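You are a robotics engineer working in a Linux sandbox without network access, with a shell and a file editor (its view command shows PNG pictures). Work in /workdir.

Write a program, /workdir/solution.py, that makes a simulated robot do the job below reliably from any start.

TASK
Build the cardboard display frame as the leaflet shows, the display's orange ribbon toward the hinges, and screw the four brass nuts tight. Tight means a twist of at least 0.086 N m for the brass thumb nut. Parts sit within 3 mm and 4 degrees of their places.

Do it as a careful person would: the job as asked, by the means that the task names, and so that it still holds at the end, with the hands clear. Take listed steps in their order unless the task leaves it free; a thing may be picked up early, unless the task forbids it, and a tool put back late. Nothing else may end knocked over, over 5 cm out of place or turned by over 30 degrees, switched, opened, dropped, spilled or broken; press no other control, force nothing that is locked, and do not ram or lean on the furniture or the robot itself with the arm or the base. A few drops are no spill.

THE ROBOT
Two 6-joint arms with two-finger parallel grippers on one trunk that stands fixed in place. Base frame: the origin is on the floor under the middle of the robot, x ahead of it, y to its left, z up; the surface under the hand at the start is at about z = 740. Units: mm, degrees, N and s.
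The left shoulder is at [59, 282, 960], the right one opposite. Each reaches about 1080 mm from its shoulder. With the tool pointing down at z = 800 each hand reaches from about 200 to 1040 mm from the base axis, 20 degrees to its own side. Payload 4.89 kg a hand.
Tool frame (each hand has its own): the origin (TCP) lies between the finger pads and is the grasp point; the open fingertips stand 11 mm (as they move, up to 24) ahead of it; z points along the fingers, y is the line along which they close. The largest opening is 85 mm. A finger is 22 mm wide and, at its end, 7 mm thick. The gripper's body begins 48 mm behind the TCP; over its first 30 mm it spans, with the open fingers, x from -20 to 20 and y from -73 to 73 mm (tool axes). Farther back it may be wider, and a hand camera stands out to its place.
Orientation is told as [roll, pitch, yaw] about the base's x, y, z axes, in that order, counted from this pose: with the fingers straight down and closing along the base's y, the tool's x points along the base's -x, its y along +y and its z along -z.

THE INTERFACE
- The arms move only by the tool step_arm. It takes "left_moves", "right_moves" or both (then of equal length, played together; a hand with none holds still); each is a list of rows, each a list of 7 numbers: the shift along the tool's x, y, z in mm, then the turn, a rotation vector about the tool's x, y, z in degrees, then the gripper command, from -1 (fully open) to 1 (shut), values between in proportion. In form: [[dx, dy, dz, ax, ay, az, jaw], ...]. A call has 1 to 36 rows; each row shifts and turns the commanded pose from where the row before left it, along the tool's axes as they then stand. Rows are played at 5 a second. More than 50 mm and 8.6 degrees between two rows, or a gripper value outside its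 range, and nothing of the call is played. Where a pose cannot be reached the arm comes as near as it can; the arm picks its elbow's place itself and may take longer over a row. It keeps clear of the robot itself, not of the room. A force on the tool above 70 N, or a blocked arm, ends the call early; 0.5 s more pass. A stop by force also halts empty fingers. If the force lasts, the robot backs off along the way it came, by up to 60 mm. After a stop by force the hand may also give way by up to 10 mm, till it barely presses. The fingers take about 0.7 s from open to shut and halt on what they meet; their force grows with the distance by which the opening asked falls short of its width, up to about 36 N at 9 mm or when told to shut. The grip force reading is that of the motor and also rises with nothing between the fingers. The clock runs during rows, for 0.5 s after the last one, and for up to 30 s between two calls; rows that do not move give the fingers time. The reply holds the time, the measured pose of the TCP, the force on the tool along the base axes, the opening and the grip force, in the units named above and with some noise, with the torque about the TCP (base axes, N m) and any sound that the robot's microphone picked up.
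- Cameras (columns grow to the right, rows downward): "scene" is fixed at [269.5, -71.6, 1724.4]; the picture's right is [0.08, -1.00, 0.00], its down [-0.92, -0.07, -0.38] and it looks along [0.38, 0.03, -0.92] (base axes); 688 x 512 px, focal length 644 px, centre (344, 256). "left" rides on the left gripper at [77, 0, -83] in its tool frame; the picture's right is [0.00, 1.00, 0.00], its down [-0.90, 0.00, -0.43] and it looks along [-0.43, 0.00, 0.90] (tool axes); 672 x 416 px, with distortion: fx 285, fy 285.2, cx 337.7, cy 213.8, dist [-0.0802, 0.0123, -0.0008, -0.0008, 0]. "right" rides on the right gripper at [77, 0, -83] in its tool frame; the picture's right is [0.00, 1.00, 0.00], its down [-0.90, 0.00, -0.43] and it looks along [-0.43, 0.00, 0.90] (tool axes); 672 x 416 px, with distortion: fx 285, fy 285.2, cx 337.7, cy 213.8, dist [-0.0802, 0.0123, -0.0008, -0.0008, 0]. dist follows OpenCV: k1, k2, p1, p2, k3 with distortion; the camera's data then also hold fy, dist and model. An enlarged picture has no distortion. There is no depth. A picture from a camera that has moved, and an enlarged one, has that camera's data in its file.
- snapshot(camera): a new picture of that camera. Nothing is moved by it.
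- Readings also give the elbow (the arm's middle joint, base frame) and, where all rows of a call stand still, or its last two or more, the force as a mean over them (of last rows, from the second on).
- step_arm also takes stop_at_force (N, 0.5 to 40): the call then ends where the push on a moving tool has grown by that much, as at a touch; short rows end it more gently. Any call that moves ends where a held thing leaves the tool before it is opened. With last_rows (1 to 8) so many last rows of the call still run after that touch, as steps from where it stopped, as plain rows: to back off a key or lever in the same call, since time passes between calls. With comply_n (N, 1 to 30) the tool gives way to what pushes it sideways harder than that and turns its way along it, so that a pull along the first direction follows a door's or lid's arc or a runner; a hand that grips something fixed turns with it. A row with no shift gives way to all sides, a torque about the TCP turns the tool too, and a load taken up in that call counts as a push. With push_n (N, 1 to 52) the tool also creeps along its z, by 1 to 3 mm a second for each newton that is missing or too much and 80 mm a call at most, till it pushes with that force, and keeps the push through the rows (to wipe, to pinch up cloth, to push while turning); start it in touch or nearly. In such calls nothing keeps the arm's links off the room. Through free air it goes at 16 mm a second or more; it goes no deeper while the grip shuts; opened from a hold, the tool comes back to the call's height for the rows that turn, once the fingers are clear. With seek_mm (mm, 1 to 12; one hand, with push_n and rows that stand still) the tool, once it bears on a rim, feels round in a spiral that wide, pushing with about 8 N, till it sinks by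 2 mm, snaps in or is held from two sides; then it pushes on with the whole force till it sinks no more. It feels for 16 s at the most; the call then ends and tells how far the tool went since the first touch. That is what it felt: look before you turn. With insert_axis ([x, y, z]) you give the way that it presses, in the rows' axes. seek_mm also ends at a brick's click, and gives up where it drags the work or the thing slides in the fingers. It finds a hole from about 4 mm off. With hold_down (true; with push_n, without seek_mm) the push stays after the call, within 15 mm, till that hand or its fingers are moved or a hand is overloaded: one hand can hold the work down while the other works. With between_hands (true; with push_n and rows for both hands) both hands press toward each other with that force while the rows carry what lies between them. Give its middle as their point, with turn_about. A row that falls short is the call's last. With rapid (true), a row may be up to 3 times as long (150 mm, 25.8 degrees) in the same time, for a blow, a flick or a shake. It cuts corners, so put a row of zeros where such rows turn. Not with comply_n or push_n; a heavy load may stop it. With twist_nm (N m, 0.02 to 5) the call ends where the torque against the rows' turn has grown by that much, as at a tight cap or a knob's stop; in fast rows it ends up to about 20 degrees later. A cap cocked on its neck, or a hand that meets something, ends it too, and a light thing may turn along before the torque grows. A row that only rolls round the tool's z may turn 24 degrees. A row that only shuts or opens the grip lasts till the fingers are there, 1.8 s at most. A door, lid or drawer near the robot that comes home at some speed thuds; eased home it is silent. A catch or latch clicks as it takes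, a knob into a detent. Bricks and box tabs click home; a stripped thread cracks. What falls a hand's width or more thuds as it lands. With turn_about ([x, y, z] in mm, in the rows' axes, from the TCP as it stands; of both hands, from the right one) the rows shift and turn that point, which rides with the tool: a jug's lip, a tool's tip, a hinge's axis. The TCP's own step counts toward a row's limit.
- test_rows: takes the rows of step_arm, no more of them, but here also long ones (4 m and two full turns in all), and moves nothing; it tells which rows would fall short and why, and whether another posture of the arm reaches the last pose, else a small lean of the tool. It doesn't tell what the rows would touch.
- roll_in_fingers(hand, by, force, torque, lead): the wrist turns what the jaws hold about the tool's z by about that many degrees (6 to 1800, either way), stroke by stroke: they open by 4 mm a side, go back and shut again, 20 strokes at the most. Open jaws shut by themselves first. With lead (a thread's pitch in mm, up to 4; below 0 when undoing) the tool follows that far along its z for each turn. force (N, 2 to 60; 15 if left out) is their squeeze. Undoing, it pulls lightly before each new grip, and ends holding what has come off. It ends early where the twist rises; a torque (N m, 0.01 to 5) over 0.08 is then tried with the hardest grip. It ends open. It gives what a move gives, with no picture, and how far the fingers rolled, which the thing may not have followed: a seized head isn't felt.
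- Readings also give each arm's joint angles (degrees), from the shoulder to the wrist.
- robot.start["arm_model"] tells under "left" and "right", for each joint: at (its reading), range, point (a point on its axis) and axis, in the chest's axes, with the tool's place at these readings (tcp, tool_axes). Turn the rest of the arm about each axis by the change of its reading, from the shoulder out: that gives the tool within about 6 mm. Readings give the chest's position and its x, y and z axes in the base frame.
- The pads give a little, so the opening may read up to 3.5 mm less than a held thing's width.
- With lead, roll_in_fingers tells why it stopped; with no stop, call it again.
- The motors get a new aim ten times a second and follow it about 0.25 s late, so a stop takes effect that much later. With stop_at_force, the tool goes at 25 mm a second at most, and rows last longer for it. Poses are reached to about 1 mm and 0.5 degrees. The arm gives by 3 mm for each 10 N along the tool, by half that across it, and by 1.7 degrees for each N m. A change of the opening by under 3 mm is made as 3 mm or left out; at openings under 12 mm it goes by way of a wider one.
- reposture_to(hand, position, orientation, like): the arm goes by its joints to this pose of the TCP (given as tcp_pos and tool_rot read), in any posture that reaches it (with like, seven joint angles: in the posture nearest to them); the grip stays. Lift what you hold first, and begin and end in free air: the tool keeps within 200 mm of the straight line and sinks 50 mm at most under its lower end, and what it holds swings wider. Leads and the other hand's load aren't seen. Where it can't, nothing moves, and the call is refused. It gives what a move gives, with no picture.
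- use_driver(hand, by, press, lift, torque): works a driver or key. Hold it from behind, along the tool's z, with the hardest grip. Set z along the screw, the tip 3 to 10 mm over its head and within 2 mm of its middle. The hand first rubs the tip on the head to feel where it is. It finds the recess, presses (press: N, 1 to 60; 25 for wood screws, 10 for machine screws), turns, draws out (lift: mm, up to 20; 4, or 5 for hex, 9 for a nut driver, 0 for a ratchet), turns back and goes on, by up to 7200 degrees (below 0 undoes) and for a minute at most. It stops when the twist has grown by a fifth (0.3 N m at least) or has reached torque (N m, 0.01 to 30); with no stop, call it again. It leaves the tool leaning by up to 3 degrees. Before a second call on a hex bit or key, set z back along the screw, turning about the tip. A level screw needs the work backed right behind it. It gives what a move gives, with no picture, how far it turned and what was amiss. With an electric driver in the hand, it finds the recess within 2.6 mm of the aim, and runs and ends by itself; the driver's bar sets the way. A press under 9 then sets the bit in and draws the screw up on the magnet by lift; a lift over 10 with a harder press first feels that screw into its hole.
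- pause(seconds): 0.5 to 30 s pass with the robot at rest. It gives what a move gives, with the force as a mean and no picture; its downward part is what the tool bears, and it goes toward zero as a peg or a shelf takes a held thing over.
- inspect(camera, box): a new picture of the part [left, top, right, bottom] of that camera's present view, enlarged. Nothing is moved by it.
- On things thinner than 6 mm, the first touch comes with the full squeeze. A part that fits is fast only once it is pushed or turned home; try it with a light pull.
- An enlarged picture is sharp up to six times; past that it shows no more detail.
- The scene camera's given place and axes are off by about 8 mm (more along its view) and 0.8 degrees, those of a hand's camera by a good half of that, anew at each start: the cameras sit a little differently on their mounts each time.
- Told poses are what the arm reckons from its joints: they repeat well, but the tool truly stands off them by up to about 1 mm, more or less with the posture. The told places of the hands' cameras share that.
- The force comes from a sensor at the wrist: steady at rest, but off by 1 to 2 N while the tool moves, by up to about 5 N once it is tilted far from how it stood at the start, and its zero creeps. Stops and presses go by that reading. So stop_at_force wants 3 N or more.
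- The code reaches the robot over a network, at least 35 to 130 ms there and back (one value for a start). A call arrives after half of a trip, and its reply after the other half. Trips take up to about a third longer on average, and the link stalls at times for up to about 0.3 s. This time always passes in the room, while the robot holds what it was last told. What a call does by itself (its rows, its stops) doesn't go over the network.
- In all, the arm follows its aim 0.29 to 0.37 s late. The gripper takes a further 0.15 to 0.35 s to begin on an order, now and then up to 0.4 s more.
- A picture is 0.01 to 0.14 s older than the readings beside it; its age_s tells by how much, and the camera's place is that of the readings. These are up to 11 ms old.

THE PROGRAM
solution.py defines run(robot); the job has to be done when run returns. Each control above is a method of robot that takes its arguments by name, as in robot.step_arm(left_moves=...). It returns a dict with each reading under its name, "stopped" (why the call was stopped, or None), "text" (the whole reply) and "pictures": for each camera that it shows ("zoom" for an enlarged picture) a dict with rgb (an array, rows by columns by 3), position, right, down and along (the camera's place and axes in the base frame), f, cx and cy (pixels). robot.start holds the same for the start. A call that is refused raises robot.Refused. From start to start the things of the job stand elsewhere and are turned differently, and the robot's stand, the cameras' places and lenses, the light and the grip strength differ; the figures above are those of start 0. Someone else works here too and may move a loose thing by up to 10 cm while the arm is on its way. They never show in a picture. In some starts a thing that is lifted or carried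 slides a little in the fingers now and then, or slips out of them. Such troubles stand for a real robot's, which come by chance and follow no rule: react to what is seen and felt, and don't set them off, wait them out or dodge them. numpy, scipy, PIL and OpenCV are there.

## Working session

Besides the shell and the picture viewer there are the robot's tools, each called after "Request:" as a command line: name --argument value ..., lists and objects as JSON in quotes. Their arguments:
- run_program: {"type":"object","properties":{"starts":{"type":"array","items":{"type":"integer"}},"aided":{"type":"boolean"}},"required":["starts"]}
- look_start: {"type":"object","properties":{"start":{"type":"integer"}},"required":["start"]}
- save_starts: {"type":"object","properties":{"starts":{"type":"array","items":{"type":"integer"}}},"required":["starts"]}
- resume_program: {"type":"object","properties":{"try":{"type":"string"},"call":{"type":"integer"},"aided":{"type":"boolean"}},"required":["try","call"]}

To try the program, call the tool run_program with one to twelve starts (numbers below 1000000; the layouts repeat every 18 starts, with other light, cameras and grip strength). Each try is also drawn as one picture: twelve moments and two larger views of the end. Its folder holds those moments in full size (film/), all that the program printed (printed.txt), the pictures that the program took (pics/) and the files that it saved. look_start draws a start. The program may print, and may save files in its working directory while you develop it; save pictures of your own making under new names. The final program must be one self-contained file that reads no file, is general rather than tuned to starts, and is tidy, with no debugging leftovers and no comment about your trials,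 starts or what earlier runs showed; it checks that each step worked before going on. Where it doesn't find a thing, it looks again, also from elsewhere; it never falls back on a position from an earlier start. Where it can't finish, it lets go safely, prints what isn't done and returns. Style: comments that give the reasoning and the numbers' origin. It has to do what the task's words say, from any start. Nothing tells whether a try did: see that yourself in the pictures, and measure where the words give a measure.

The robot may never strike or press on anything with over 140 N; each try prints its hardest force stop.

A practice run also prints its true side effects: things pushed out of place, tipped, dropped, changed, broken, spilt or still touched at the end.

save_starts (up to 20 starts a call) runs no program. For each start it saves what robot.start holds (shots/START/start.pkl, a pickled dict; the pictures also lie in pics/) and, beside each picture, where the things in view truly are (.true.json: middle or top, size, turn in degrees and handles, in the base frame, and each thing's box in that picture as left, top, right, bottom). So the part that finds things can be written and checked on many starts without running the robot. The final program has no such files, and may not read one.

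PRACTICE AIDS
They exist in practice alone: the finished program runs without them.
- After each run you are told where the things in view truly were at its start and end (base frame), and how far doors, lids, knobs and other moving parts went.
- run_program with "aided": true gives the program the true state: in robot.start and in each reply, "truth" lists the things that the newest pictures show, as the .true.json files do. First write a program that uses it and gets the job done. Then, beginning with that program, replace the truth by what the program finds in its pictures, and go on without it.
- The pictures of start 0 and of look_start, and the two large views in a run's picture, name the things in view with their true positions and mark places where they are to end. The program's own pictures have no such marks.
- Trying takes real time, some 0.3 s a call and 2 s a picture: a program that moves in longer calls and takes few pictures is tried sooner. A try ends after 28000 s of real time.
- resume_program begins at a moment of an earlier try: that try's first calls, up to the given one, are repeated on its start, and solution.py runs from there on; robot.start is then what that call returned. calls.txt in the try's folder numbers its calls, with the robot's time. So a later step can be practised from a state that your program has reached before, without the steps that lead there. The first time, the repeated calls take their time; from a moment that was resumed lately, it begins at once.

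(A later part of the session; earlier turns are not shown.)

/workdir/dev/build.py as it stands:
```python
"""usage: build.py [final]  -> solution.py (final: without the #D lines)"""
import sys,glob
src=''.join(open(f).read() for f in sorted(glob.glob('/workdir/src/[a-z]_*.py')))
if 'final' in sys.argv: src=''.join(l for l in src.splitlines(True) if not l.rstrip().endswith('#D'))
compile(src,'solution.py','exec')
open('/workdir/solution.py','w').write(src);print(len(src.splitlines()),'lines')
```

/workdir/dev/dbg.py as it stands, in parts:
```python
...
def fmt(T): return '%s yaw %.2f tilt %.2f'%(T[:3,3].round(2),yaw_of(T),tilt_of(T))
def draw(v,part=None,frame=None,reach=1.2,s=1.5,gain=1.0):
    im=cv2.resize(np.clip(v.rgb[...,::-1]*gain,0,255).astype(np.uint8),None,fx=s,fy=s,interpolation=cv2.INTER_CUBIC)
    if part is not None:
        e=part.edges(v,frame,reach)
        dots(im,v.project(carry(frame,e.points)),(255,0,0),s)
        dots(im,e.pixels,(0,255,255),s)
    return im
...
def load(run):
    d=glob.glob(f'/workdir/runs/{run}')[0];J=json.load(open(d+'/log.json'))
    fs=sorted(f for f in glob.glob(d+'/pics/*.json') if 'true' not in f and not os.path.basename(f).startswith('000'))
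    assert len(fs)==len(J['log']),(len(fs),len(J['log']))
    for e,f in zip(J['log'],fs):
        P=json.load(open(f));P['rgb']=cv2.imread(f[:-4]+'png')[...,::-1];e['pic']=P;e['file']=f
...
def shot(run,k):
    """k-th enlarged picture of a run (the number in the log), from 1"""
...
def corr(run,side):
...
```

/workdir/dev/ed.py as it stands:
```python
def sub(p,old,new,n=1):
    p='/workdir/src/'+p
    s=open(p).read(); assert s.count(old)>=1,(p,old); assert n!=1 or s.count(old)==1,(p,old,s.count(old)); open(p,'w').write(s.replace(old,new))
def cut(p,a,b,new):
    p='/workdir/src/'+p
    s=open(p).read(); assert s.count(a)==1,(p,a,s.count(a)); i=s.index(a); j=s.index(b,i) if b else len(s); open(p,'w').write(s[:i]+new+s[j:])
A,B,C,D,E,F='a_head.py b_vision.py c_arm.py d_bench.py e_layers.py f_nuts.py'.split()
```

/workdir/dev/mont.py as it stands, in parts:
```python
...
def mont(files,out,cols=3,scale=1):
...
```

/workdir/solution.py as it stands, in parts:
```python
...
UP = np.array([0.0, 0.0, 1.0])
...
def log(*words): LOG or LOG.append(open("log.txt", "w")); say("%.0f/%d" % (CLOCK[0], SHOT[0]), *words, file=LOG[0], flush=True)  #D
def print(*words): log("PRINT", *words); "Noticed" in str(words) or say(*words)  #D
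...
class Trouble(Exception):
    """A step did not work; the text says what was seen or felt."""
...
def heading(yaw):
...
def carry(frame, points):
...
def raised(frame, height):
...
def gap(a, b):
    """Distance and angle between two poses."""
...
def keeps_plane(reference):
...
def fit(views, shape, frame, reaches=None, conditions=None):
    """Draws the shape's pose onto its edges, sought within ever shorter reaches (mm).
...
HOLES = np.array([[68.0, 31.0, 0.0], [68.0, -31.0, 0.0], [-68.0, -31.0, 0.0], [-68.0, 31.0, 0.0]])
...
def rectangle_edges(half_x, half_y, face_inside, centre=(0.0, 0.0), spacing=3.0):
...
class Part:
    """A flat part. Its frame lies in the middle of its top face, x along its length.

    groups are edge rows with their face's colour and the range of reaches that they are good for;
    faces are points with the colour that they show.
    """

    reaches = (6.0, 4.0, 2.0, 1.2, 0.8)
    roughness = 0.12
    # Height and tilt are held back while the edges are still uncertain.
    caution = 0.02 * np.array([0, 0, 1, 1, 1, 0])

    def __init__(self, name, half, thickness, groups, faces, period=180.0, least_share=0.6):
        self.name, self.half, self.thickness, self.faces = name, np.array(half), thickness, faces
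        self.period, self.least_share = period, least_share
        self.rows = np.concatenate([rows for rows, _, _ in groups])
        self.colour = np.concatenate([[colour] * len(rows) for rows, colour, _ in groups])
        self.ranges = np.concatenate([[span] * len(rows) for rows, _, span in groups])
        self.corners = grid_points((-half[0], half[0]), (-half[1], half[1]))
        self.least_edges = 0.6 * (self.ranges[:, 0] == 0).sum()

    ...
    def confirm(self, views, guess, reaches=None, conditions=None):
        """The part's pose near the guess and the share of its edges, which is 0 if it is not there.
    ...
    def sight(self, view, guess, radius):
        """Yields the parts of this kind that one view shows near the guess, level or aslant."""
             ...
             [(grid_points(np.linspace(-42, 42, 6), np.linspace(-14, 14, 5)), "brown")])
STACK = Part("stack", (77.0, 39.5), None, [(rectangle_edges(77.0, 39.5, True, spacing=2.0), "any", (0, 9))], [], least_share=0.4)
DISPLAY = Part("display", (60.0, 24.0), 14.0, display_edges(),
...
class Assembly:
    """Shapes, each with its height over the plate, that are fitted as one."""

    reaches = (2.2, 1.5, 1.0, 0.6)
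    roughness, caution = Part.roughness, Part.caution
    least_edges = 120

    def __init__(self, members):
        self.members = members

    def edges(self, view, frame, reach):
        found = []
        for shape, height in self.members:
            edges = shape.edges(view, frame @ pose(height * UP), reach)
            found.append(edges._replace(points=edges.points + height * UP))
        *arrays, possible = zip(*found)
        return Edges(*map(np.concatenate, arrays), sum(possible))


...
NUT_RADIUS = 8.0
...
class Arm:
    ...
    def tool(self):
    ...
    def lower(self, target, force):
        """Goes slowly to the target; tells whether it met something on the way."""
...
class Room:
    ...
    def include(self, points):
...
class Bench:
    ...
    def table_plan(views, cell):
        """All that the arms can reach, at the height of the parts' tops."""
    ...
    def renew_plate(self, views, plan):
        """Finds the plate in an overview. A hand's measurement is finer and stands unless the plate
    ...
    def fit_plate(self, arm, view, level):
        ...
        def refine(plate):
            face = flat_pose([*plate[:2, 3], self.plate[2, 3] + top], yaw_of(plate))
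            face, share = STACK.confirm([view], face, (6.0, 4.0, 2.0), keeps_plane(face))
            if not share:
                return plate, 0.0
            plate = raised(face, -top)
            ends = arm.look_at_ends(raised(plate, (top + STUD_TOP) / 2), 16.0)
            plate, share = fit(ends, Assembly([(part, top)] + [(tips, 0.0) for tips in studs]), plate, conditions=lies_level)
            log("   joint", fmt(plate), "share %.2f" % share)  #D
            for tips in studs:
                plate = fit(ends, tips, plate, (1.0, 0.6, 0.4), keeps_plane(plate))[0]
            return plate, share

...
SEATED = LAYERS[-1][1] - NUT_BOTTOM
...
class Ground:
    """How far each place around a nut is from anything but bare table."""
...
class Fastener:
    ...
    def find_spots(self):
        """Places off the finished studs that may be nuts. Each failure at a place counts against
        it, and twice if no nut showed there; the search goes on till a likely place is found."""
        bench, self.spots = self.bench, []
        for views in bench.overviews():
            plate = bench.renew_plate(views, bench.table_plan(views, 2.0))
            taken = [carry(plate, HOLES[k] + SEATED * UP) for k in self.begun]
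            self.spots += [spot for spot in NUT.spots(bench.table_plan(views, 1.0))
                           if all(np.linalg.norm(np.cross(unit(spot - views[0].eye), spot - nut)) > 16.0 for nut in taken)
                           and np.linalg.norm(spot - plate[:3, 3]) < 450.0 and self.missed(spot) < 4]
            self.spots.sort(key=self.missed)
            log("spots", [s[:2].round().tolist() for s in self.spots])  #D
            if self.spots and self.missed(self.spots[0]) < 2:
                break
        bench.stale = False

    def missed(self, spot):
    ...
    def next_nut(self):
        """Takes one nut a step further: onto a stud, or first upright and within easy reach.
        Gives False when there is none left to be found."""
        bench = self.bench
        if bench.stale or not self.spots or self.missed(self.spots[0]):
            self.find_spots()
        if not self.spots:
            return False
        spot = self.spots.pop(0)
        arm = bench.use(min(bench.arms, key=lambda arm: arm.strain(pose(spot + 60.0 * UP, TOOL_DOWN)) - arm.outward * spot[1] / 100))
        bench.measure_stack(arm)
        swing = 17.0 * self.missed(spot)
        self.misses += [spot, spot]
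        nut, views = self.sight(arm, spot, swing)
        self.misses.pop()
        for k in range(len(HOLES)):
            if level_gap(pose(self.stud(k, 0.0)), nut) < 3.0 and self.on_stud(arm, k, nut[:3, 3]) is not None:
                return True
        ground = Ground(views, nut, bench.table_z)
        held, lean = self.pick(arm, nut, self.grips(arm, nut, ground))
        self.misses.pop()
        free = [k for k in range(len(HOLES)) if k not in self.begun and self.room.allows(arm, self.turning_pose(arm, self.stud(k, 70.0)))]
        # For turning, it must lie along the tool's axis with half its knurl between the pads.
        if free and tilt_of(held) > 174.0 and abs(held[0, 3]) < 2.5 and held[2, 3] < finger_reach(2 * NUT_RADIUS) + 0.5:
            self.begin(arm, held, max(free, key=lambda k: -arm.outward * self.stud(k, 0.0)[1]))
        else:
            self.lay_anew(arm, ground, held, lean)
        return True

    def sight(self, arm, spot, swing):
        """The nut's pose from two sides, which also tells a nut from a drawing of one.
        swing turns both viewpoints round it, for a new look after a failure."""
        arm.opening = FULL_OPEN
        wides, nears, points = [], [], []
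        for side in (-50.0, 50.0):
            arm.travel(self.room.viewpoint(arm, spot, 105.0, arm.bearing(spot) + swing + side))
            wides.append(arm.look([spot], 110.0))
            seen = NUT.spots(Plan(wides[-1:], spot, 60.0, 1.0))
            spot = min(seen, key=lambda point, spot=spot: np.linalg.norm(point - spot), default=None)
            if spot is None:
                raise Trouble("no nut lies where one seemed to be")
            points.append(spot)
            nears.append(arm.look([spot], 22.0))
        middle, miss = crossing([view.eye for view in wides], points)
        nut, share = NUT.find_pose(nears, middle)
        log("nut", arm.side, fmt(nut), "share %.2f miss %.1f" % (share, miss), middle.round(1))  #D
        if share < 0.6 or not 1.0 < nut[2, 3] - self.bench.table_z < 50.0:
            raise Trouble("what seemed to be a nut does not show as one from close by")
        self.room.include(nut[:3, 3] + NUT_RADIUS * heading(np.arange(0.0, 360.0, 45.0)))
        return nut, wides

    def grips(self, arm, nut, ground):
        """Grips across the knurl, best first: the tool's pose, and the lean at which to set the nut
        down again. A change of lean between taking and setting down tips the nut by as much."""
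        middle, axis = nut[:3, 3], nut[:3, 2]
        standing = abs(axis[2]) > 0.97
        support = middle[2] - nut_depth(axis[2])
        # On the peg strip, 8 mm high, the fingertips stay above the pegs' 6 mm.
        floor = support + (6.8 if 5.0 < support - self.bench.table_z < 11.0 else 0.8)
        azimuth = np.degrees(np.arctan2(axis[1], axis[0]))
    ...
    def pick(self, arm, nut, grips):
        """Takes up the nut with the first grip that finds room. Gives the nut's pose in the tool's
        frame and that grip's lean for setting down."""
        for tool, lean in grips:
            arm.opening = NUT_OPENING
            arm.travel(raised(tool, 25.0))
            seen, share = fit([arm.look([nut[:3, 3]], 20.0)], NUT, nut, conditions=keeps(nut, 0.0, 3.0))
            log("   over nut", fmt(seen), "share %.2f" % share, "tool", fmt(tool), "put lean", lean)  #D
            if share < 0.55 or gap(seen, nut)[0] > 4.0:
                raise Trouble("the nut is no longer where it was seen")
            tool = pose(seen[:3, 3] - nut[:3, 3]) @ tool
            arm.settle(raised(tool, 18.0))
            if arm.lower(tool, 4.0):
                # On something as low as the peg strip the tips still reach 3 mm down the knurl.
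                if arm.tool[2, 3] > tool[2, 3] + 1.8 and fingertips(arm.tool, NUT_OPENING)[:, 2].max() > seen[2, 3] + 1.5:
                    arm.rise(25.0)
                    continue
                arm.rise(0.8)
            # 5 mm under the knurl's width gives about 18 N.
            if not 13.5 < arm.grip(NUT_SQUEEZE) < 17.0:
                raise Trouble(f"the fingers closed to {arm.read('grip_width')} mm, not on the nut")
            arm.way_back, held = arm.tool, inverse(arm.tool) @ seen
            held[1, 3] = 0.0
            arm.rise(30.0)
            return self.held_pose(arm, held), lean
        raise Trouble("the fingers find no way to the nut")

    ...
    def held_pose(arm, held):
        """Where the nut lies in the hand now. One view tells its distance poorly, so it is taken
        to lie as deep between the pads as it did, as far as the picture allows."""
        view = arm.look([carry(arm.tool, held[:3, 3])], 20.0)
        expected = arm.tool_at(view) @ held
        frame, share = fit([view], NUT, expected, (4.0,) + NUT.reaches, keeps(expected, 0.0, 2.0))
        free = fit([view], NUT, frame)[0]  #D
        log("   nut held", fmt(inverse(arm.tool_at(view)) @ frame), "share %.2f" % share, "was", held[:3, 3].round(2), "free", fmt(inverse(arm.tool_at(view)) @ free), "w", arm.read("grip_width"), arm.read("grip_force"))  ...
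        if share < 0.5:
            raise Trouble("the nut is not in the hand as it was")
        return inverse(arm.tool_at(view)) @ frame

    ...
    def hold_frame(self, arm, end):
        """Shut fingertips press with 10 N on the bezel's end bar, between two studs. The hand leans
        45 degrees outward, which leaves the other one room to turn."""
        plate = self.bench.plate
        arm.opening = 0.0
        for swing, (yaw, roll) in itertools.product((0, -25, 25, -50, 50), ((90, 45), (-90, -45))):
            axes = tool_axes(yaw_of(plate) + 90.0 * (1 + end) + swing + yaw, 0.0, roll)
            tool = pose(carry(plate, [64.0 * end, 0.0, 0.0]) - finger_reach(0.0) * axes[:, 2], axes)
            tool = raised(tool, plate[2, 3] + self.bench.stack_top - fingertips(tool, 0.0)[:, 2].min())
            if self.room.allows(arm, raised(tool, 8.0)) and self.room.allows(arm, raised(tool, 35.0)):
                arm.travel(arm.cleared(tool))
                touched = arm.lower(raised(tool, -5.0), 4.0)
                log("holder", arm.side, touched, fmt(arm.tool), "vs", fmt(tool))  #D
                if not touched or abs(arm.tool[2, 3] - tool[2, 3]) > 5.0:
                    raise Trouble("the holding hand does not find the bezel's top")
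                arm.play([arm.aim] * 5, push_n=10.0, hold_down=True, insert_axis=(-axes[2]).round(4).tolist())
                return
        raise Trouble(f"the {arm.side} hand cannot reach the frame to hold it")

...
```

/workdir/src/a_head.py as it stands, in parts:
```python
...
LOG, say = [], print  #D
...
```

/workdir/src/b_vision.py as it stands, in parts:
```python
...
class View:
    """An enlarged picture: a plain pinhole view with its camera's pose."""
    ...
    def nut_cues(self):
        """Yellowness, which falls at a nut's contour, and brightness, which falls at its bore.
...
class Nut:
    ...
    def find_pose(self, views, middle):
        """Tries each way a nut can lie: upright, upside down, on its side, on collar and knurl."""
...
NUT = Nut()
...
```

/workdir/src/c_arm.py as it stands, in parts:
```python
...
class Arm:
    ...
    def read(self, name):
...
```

```bash
cd /workdir && grep -n "" runs/031_start107/log.txt | sed -n '261,500p' | grep -v "joint\|stroke \|near studs\|overview\|spots" | cut -c1-170 | tail -62; cat > /tmp/t3.py <<'E'
exec(open('/workdir/dev/dbg.py').read())
run='031_start107';c=corr(run,'right')
vs=[View(shot(run,k),c) for k in (189,191)]
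nut,sh=NUT.find_pose(vs,np.array([555.9,-26.3,750.9]));say(fmt(nut),sh)
ims=[draw(v,NUT,nut,0.7,1.2) for v in vs]+[cv2.resize(cv2.cvtColor(np.clip(v.nut_cues[...,0]*170,0,255).astype(np.uint8),cv2.COLOR_GRAY2BGR),None,fx=1.2,fy=1.2) for v in vs]
mont(ims,'view/a.png',2)
E
python /tmp/t3.py
```

```text
359:1370/674    stop right 1371.6 stopped in row 4 (right hand): the force on the tool changed by as much as was asked; the commanded pose now l [ 1.9 -0.4  1.8]
360:1372/674    on stud 2 touched True sunk 3.50 [0.47 0.01] [ 1.9 -0.4  1.8]
363:1393/675    nut on stud 2 [-0.48  0.24 27.8 ] yaw 45.78 tilt 2.49 share 0.93 off expected [ 0.07 -0.14 -1.01]
365:1401/678 plate right [682.34  36.87 746.53] yaw -46.34 tilt 0.00 share 0.65
366:1407/678 holder left False [626.4  95.  783.7] yaw -136.20 tilt 134.40 vs [626.28  95.61 786.67] yaw -136.34 tilt 135.00
367:1407/678 PRINT Noticed: the holding hand does not find the bezel's top.
368:1407/678 TROUBLE in tighten_end
371:1425/690 plate right [681.99  36.65 746.45] yaw -46.32 tilt 0.00 share 0.64
372:1429/690    stop left 1431.8 stopped in row 12 (left hand): the force on the tool changed by as much as was asked; the commanded pose now l [-1.2  0.2  3.9]
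373:1432/690 holder left True [626.4  95.7 784.1] yaw -136.20 tilt 135.30 vs [625.92  95.38 786.6 ] yaw -136.32 tilt 135.00
375:1435/693 plate right [682.08  36.62 746.19] yaw -46.36 tilt 0.00 share 0.58
376:1438/694    nut on stud 0 [-0.32 -0.57 28.5 ] yaw 46.37 tilt 2.06 share 0.96 off expected [-0.64 -0.16  1.5 ]
381:1490/694    stop right 1493.5 stopped in row 14 (right hand): the torque grew by the amount asked; the commanded pose is now the measured on [ 2.8 -1.5  0.9]
383:1501/694    stop right 1514.8 the twist at the wrist rose to the torque asked for [ 1.2 -0.9  0.7]
384:1515/694    final ['fingers rolled: 16.0', 'strokes: 2', 'stopped: the twist at the wrist rose to the torque asked for']
386:1521/697 plate right [681.84  36.3  746.67] yaw -46.96 tilt 0.00 share 0.59
387:1524/698    nut on stud 0 [ 0.05 -0.28 25.68] yaw 46.98 tilt 1.65 share 0.91 off expected [-0.17 -0.22 -1.32]
389:1526/701 plate right [682.06  36.44 746.64] yaw -46.93 tilt 0.00 share 0.59
390:1528/702    nut on stud 1 [-0.3  -0.63 28.61] yaw 46.95 tilt 2.08 share 0.99 off expected [-0.67 -0.22  1.61]
395:1581/702    stop right 1584.2 stopped in row 14 (right hand): the torque grew by the amount asked; the commanded pose is now the measured on [ 2.8 -0.7  0.3]
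397:1591/702    stop right 1606.1 the twist at the wrist rose to the torque asked for [ 1.3 -0.7  0.3]
398:1606/702    final ['fingers rolled: 30.0', 'strokes: 2', 'stopped: the twist at the wrist rose to the torque asked for']
400:1612/705 plate right [681.85  36.37 746.72] yaw -47.15 tilt 0.00 share 0.58
401:1615/706    nut on stud 1 [ 0.04 -0.74 26.09] yaw 47.15 tilt 1.31 share 0.94 off expected [-0.51 -0.53 -0.91]
403:1625/709 plate left [681.42  37.37 746.27] yaw -47.07 tilt 0.00 share 0.54
404:1630/709    stop right 1633.2 stopped in row 12 (right hand): the force on the tool changed by as much as was asked; the commanded pose now  [-1.6 -2.7  0.8]
405:1633/709 holder right True [737.1 -21.3 785. ] yaw 43.20 tilt 135.20 vs [736.72 -22.08 786.41] yaw 42.93 tilt 135.00
406:1637/710 plate left [680.61  38.4  748.61] yaw -47.04 tilt 0.05 share 0.00
407:1637/710 PRINT Noticed: the stack does not show where and as it should.
408:1637/710 TROUBLE in tighten_end
411:1654/722 plate left [681.72  37.2  746.47] yaw -47.00 tilt 0.00 share 0.54
412:1659/722    stop right 1662.5 stopped in row 12 (right hand): the force on the tool changed by as much as was asked; the commanded pose now  [-1.7 -2.7  1.1]
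413:1662/722 holder right True [737.4 -22.5 784.8] yaw 43.20 tilt 134.90 vs [737.1  -22.19 786.62] yaw 43.00 tilt 135.00
415:1666/725 plate left [681.76  37.24 746.61] yaw -46.99 tilt 0.00 share 0.50
416:1668/726    nut on stud 2 [ 0.01 -0.2  27.85] yaw 46.99 tilt 1.83 share 0.94 off expected [-0.13 -0.14  0.85]
421:1726/726    stop left 1730.1 stopped in row 14 (left hand): the torque grew by the amount asked; the commanded pose is now the measured one [ 0.3 -0.5  1. ]
423:1738/726    stop left 1755.1 the twist at the wrist rose to the torque asked for [ 0.5 -1.   0.9]
424:1755/726    final ['fingers rolled: 36.0', 'strokes: 2', 'stopped: the twist at the wrist rose to the torque asked for']
426:1762/729 plate left [682.88  37.33 746.33] yaw -46.95 tilt 0.00 share 0.46
427:1765/730    nut on stud 2 [-0.29 -0.23 25.44] yaw 46.95 tilt 1.79 share 0.92 off expected [-0.37  0.06 -1.56]
428:1767/731 plate left [681.97  38.18 748.44] yaw -46.98 tilt 0.05 share 0.00
429:1767/731 PRINT Noticed: the stack does not show where and as it should.
430:1767/731 TROUBLE in tighten_end
433:1785/743 plate left [682.97  37.05 746.18] yaw -46.95 tilt 0.00 share 0.52
434:1790/743    stop right 1792.6 stopped in row 12 (right hand): the force on the tool changed by as much as was asked; the commanded pose now  [-1.5 -2.7  1.3]
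435:1793/743 holder right True [739.7 -23.5 785. ] yaw 43.00 tilt 135.30 vs [738.4  -22.29 786.33] yaw 43.05 tilt 135.00
436:1796/744 plate left [682.21  37.98 748.55] yaw -46.95 tilt 0.05 share 0.00
437:1796/744 PRINT Noticed: the stack does not show where and as it should.
438:1796/744 TROUBLE in tighten_end
441:1814/756 plate left [682.87  37.44 746.46] yaw -46.90 tilt 0.00 share 0.53
442:1819/756    stop right 1822.7 stopped in row 12 (right hand): the force on the tool changed by as much as was asked; the commanded pose now  [-1.9 -1.9  1. ]
443:1823/756 holder right True [737.8 -22.1 784.8] yaw 43.20 tilt 134.90 vs [738.35 -21.85 786.61] yaw 43.10 tilt 135.00
445:1826/759 plate left [683.2   37.23 746.58] yaw -46.85 tilt 0.00 share 0.50
446:1829/760    nut on stud 3 [ 0.18 -0.57 27.81] yaw 46.87 tilt 1.46 share 0.92 off expected [-0.3  -0.52  0.81]
451:1884/760    stop left 1889.1 stopped in row 13 (left hand): the torque grew by the amount asked; the commanded pose is now the measured one [ 1.2 -1.2  0.8]
453:1896/760    stop left 1911.3 the twist at the wrist rose to the torque asked for [ 0.3 -0.3  0.4]
454:1911/760    final ['fingers rolled: 26.0', 'strokes: 2', 'stopped: the twist at the wrist rose to the torque asked for']
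455:1919/761 plate left [682.2   38.18 748.59] yaw -46.56 tilt 0.04 share 0.00
456:1919/761 PRINT Noticed: the stack does not show where and as it should.
457:1919/761 TROUBLE in tighten_end
458:1931/761 end
459:1931/761 PRINT Not done: screw 1 of the nuts tight.
[555.94 -25.07 748.61] yaw 44.55 tilt 89.24 0.5632183908045977
```

View /workdir/view/a.png

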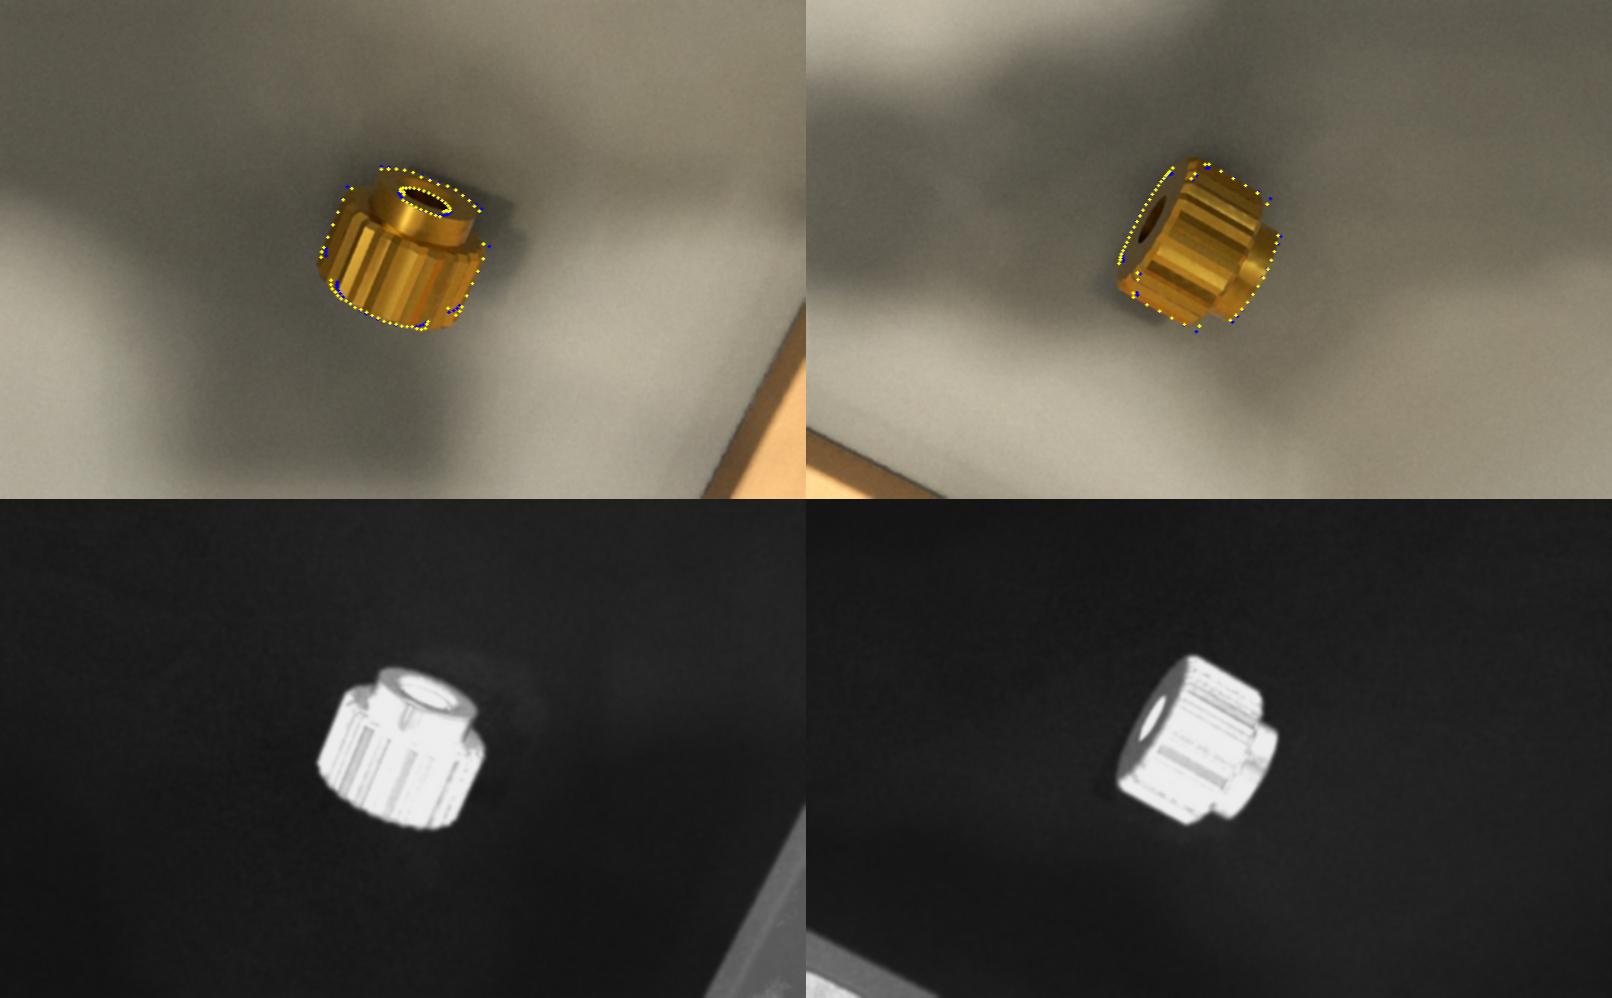

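```bash
cd /workdir && grep -h " nut left\| nut right" runs/*/log.txt | awk '{for(i=1;i<=NF;i++){if($i=="tilt")t=$(i+1); if($i=="share")s=$(i+1); if($i=="miss")m=$(i+1)}; if (s<0.85) print s,t,m}' | sort -n | tr '\n' ';'; echo; grep -h "over nut" runs/*/log.txt | awk '{for(i=1;i<=NF;i++){if($i=="share"){s=$(i+1);t=$(i-1)}}; if (s<0.8) print s,t}' | sort -n | tr '\n' ';'; echo;  grep -h "nut held" runs/*/log.txt | awk '{for(i=1;i<=NF;i++){if($i=="share"){s=$(i+1);t=$(i-1)}}; if (s<0.7) print s,t}' | sort -n | tr '\n' ';'; echo; grep -h "nut on stud" runs/*/log.txt | awk '{for(i=1;i<=NF;i++){if($i=="share"){s=$(i+1);t=$(i-1)}}; if (s<0.8) print s,t}' | sort -n | tr '\n' ';'; echo; grep -n "" runs/031_start107/log.txt | sed -n '300,358p' | grep -v "joint\|stroke \|near studs\|overview\|spots" | cut -c1-200; grep -h "holder" runs/0[23]*/log.txt | sed 's/[][]/ /g' | awk '{print $4, $7-$15}' | sort | awk '{a[$1]=a[$1]" "$2} END{for(k in a) print k, a[k]}'
```

```text
0.00 0.00 13.3;0.56 89.23 0.0;0.63 92.16 0.7;0.81 89.83 0.3;
0.00 0.81;0.00 1.14;0.71 91.14;0.73 91.45;0.78 92.73;0.79 173.83;0.79 50.92;
0.21 178.57;0.58 169.47;0.58 177.91;0.59 177.23;0.60 144.16;0.60 178.07;0.62 177.92;0.67 178.85;0.68 176.74;
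0.79 1.86;
300:1147/546 plate left [681.84  37.64 746.18] yaw -45.74 tilt 0.00 share 0.59
301:1154/550 nut left [655.85 108.16 775.15] yaw 0.00 tilt 1.63 share 0.93 miss 0.3 [656.3 107.8 774.8]
302:1156/551    nut on stud 3 [-0.6  -0.2  28.27] yaw 45.73 tilt 1.84 share 0.96 off expected [ 0.17  0.11 -0.7 ]
312:1187/575 plate left [681.79  37.78 746.23] yaw -45.71 tilt 0.00 share 0.60
313:1194/579 nut left [656.08 107.97 775.17] yaw -0.01 tilt 1.29 share 0.96 miss 0.3 [656.5 107.7 775.7]
314:1196/580    nut on stud 3 [-0.24 -0.28 28.37] yaw 45.70 tilt 1.56 share 0.98 off expected [ 0.04  0.1  -0.57]
328:1244/616 plate left [681.9   37.69 746.05] yaw -45.75 tilt 0.00 share 0.60
329:1251/620 nut left [656.04 108.11 775.06] yaw -0.01 tilt 1.22 share 0.97 miss 0.3 [656.6 108.1 774.2]
330:1254/621    nut on stud 3 [-0.55 -0.35 28.34] yaw 45.74 tilt 1.65 share 0.98 off expected [-0.02  0.06 -0.67]
346:1306/657 plate right [682.11  36.29 746.65] yaw -45.81 tilt 0.00 share 0.60
347:1314/661 nut right [557.81 -26.45 748.  ] yaw 43.63 tilt 89.59 share 0.88 miss 0.2 [556.7 -25.7 750.7]
348:1318/662    over nut [557.64 -26.46 747.94] yaw 45.91 tilt 91.14 share 0.71 tool [564.31 -33.17 768.04] yaw -45.96 tilt 155.00 put lean 50.0
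349:1327/663    nut held [ 0.83 -0.   23.07] yaw -67.97 tilt 114.04 share 0.94 was [ 0.69  0.   22.93] free [-0.76  0.09 25.31] yaw -68.05 tilt 113.79 w 15.6 19.2
350:1327/663    lay anew [585.15 -53.36 764.84] yaw -45.96 tilt 130.00 nut [597.81 -66.45 750.65] yaw 0.16 tilt 15.96
351:1330/663    stop right 1332.8 stopped in row 8 (right hand): the force on the tool changed by as much as was asked; the commanded pose now l [4.7 0.6 3.9]
353:1343/666 plate right [682.01  36.32 746.67] yaw -45.80 tilt 0.00 share 0.61
354:1351/670 nut right [597.   -63.21 747.52] yaw 0.00 tilt 1.10 share 0.92 miss 0.0 [596.8 -63.4 750.6]
355:1354/671    over nut [597.03 -63.29 747.5 ] yaw 0.00 tilt 0.70 share 1.00 tool [597.   -63.21 768.55] yaw -120.00 tilt 180.00 put lean 0.0
356:1362/672    nut held [-0.74 -0.02 21.82] yaw -120.20 tilt 178.75 share 0.99 was [-0.61  0.   21.7 ] free [-2.05  0.06 23.52] yaw -120.20 tilt 178.59 w 16.1 19.1
358:1368/674    nut held [-0.8   0.09 21.92] yaw -120.19 tilt 178.41 share 0.94 was [-0.74 -0.02 21.82] free [-1.98  0.2  23.46] yaw -120.18 tilt 178.05 w 16.1 19.4
True  -1.01 -1.01 -1.05 -1.11 -1.12 -1.25 -1.26 -1.27 -1.27 -1.31 -1.33 -1.35 -1.41 -1.5 -1.52 -1.53 -1.54 -1.56 -1.56 -1.61 -1.66 -1.68 -1.68 -1.73 -1.76 -1.79 -1.8 -1.81 -1.82 -1.86 -1.87 -1.92 -1.93 -2.06 -2.16 -2.2 -2.21 -2.21 -2.25 -2.3 -2.31 -2.32 -2.33 -2.42 -2.5 -2.54 -2.59 -2.65 -2.66 -2.71 -2.79 -3.93 0.34 2.11 2.15 2.19
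False  -2.97
```

```bash
cd /workdir && cat > /tmp/e.py <<'E'
exec(open('/workdir/dev/ed.py').read())
sub(B,'''    roughness = 0.12
    # Height''','''    # Height''')
sub(B,'''period=180.0, least_share=0.6):
        self.name, self.half, self.thickness, self.faces = name, np.array(half), thickness, faces
        self.period, self.least_share = period, least_share''','''period=180.0, least_share=0.6, roughness=0.12):
        self.name, self.half, self.thickness, self.faces = name, np.array(half), thickness, faces
        self.period, self.least_share, self.roughness = period, least_share, roughness''')
sub(B,'''STACK = Part("stack", (77.0, 39.5), None, [(rectangle_edges(77.0, 39.5, True, spacing=2.0), "any", (0, 9))], [], least_share=0.4)''',
'''# The layers have half a mm of play, so the outline of the whole stack is that much rougher.
STACK = Part("stack", (77.0, 39.5), None, [(rectangle_edges(77.0, 39.5, True, spacing=2.0), "any", (0, 9))], [],
             least_share=0.45, roughness=0.5)''')
sub(B,'''    roughness, caution = Part.roughness, Part.caution
    least_edges = 120''','''    roughness, caution = 0.12, Part.caution
    least_edges = 120''')
sub(D,'''            face, share = STACK.confirm([view], face, (6.0, 4.0, 2.0), keeps_plane(face))
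            if not share:
                return plate, 0.0''','''            face, share = fit([view], STACK, face, (6.0, 4.0, 2.0), keeps_plane(face))
            log("   outline share %.2f" % share)  #D
            if share < 0.3:
                return plate, 0.0''')
sub(F,'''        """Places off the finished studs that may be nuts. Each failure at a place counts against
        it, and twice if no nut showed there; the search goes on till a likely place is found."""''',
'''        """Places off the finished studs that may be nuts. Each failure at a place counts against
        it, and twice if nothing like a nut showed there; the search goes on till a likely place is found."""''')
sub(F,'''            plate = bench.renew_plate(views, bench.table_plan(views, 2.0))
            taken = [carry(plate, HOLES[k] + SEATED * UP) for k in self.begun]''','''            seen = bench.renew_plate(views, bench.table_plan(views, 2.0))
            taken = [carry(plate, HOLES[k] + SEATED * UP) for k in self.begun for plate in (seen, bench.plate)]''')
sub(F,'self.missed(spot) < 4]','self.missed(spot) < 6]')
sub(F,'''        nut, views = self.sight(arm, spot, swing)
        self.misses.pop()
''','''        middle, wides, nears = self.sight(arm, spot, swing)
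        self.misses.pop()
        nut, share = NUT.find_pose(nears, middle)
        log("nut", arm.side, fmt(nut), "share %.2f" % share, middle.round(1))  #D
        if share < 0.45:
            raise Trouble("what seemed to be a nut does not show as one from close by")
        self.room.include(nut[:3, 3] + NUT_RADIUS * heading(np.arange(0.0, 360.0, 45.0)))
''')
sub(F,'ground = Ground(views, nut, bench.table_z)','ground = Ground(wides, nut, bench.table_z)')
sub(F,'''        """The nut's pose from two sides, which also tells a nut from a drawing of one.
        swing turns both viewpoints round it, for a new look after a failure."""''','''        """Looks from two sides, which tells a nut from a drawing of one. Gives its place and the wide
        and near views. swing turns both viewpoints round it, for a new look after a failure."""''')
cut(F,'''        nut, share = NUT.find_pose(nears, middle)
        log("nut", arm.side, fmt(nut), "share %.2f miss''','''    def grips(''','''        log("   crossing", middle.round(1), "miss %.1f" % miss)  #D
        if miss > 4.0 or not 1.0 < middle[2] - self.bench.table_z < 50.0:
            raise Trouble("no nut lies where one seemed to be")
        return middle, wides, nears

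''')
sub(F,'if share < 0.55 or gap(seen, nut)[0] > 4.0:','if share < 0.45 or gap(seen, nut)[0] > 4.0:')
sub(F,'''        if share < 0.5:
            raise Trouble("the nut is not in''','''        if share < 0.45:
            raise Trouble("the nut is not in''')
sub(F,'touched = arm.lower(raised(tool, -5.0), 4.0)','touched = arm.lower(raised(tool, -9.0), 4.0)')
sub(F,'abs(arm.tool[2, 3] - tool[2, 3]) > 5.0:','abs(arm.tool[2, 3] - tool[2, 3]) > 6.0:')
E
python /tmp/e.py && python dev/build.py && cp solution.py /tmp/dev_solution.py && grep -h " nut left\| nut right" runs/*/log.txt | awk '{for(i=1;i<=NF;i++){if($i=="miss")m=$(i+1)}; print m}' | sort -n | tail -8 | tr '\n' ' '; python - <<'E'
import json,glob
f=glob.glob('/workdir/shots/0/pics/*scene*.true.json')[0]
for t in json.load(open(f)): print(t) if 'plate' in str(t) else None
E
```

```text
1775 lines
0.5 0.5 0.6 0.6 0.6 0.7 0.8 13.3 
```

```bash
cd /workdir && f=$(ls shots/0/pics/*scene*.true.json); head -c 1800 $f; ls shots/0/pics; grep -h "overview plate" runs/031_start1/log.txt | head -2
```

```text
{"time_s": 0.0, "things": [{"name": "oak back plate", "centre": [609.0, 59.0, 756.0], "size": [154.0, 96.0, 32.0], "yaw": -46.0, "tilt": 0, "foot_top_z": [740.0, 772.0], "box": [222, 242, 328, 338]}, {"name": "brown spacer sheet", "centre": [417.0, 120.0, 754.0], "size": [154.0, 78.0, 4.0], "yaw": -44.0, "tilt": 0, "foot_top_z": [752.0, 756.0], "box": [158, 348, 273, 459]}, {"name": "brown spacer sheet", "centre": [837.0, 38.0, 754.0], "size": [154.0, 78.0, 4.0], "yaw": -41.0, "tilt": 0, "foot_top_z": [752.0, 756.0], "box": [251, 120, 348, 203]}, {"name": "white frame sheet", "centre": [767.0, -47.0, 754.0], "size": [154.0, 78.0, 4.0], "yaw": -42.0, "tilt": 0, "foot_top_z": [752.0, 756.0], "box": [296, 157, 394, 245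]}, {"name": "white frame sheet", "centre": [495.0, 198.0, 754.0], "size": [154.0, 78.0, 4.0], "yaw": -44.0, "tilt": 0, "foot_top_z": [752.0, 756.0], "box": [116, 296, 229, 400]}, {"name": "green bezel sheet", "centre": [651.0, 231.0, 751.0], "size": [154.0, 78.0, 4.0], "yaw": -35.0, "tilt": 6, "foot_top_z": [740.0, 762.0], "box": [116, 207, 221, 300]}, {"name": "display panel", "centre": [627.0, -181.0, 747.0], "size": [120.0, 48.0, 14.0], "yaw": 171.0, "tilt": 0, "foot_top_z": [740.0, 754.0], "box": [401, 247, 444, 323]}, {"name": "brass thumb nut", "centre": [540.0, 353.0, 746.0], "size": [16.0, 16.0, 12.0], "yaw": 153.0, "tilt": 0, "foot_top_z": [740.0, 752.0], "box": [75, 307, 87, 318]}, {"name": "brass thumb nut", "centre": [526.0, -104.0, 746.0], "size": [16.0, 16.0, 12.0], "yaw": 105.0, "tilt": 0, "foot_top_z": [740.0, 752.0], "box": [366, 337, 377, 348]}, {"name": "brass thumb nut", "centre": [669.0, -103.0, 746.0], "size": [16.0, 16.0, 12.0], "yaw": -126.0, "tilt": 0, "foot_top_z": [740.0, 752.0], "box": [371, 252, 381, 262]}, {"name": "brass thumb 000_left.json
000_left.png
000_left.true.json
000_right.json
000_right.png
000_right.true.json
000_scene.json
000_scene.png
000_scene.true.json
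5/9 overview plate [657.31  28.64 760.22] yaw -28.30 tilt 0.17
213/72 overview plate [655.88  29.86 759.22] yaw -28.34 tilt 0.07
```

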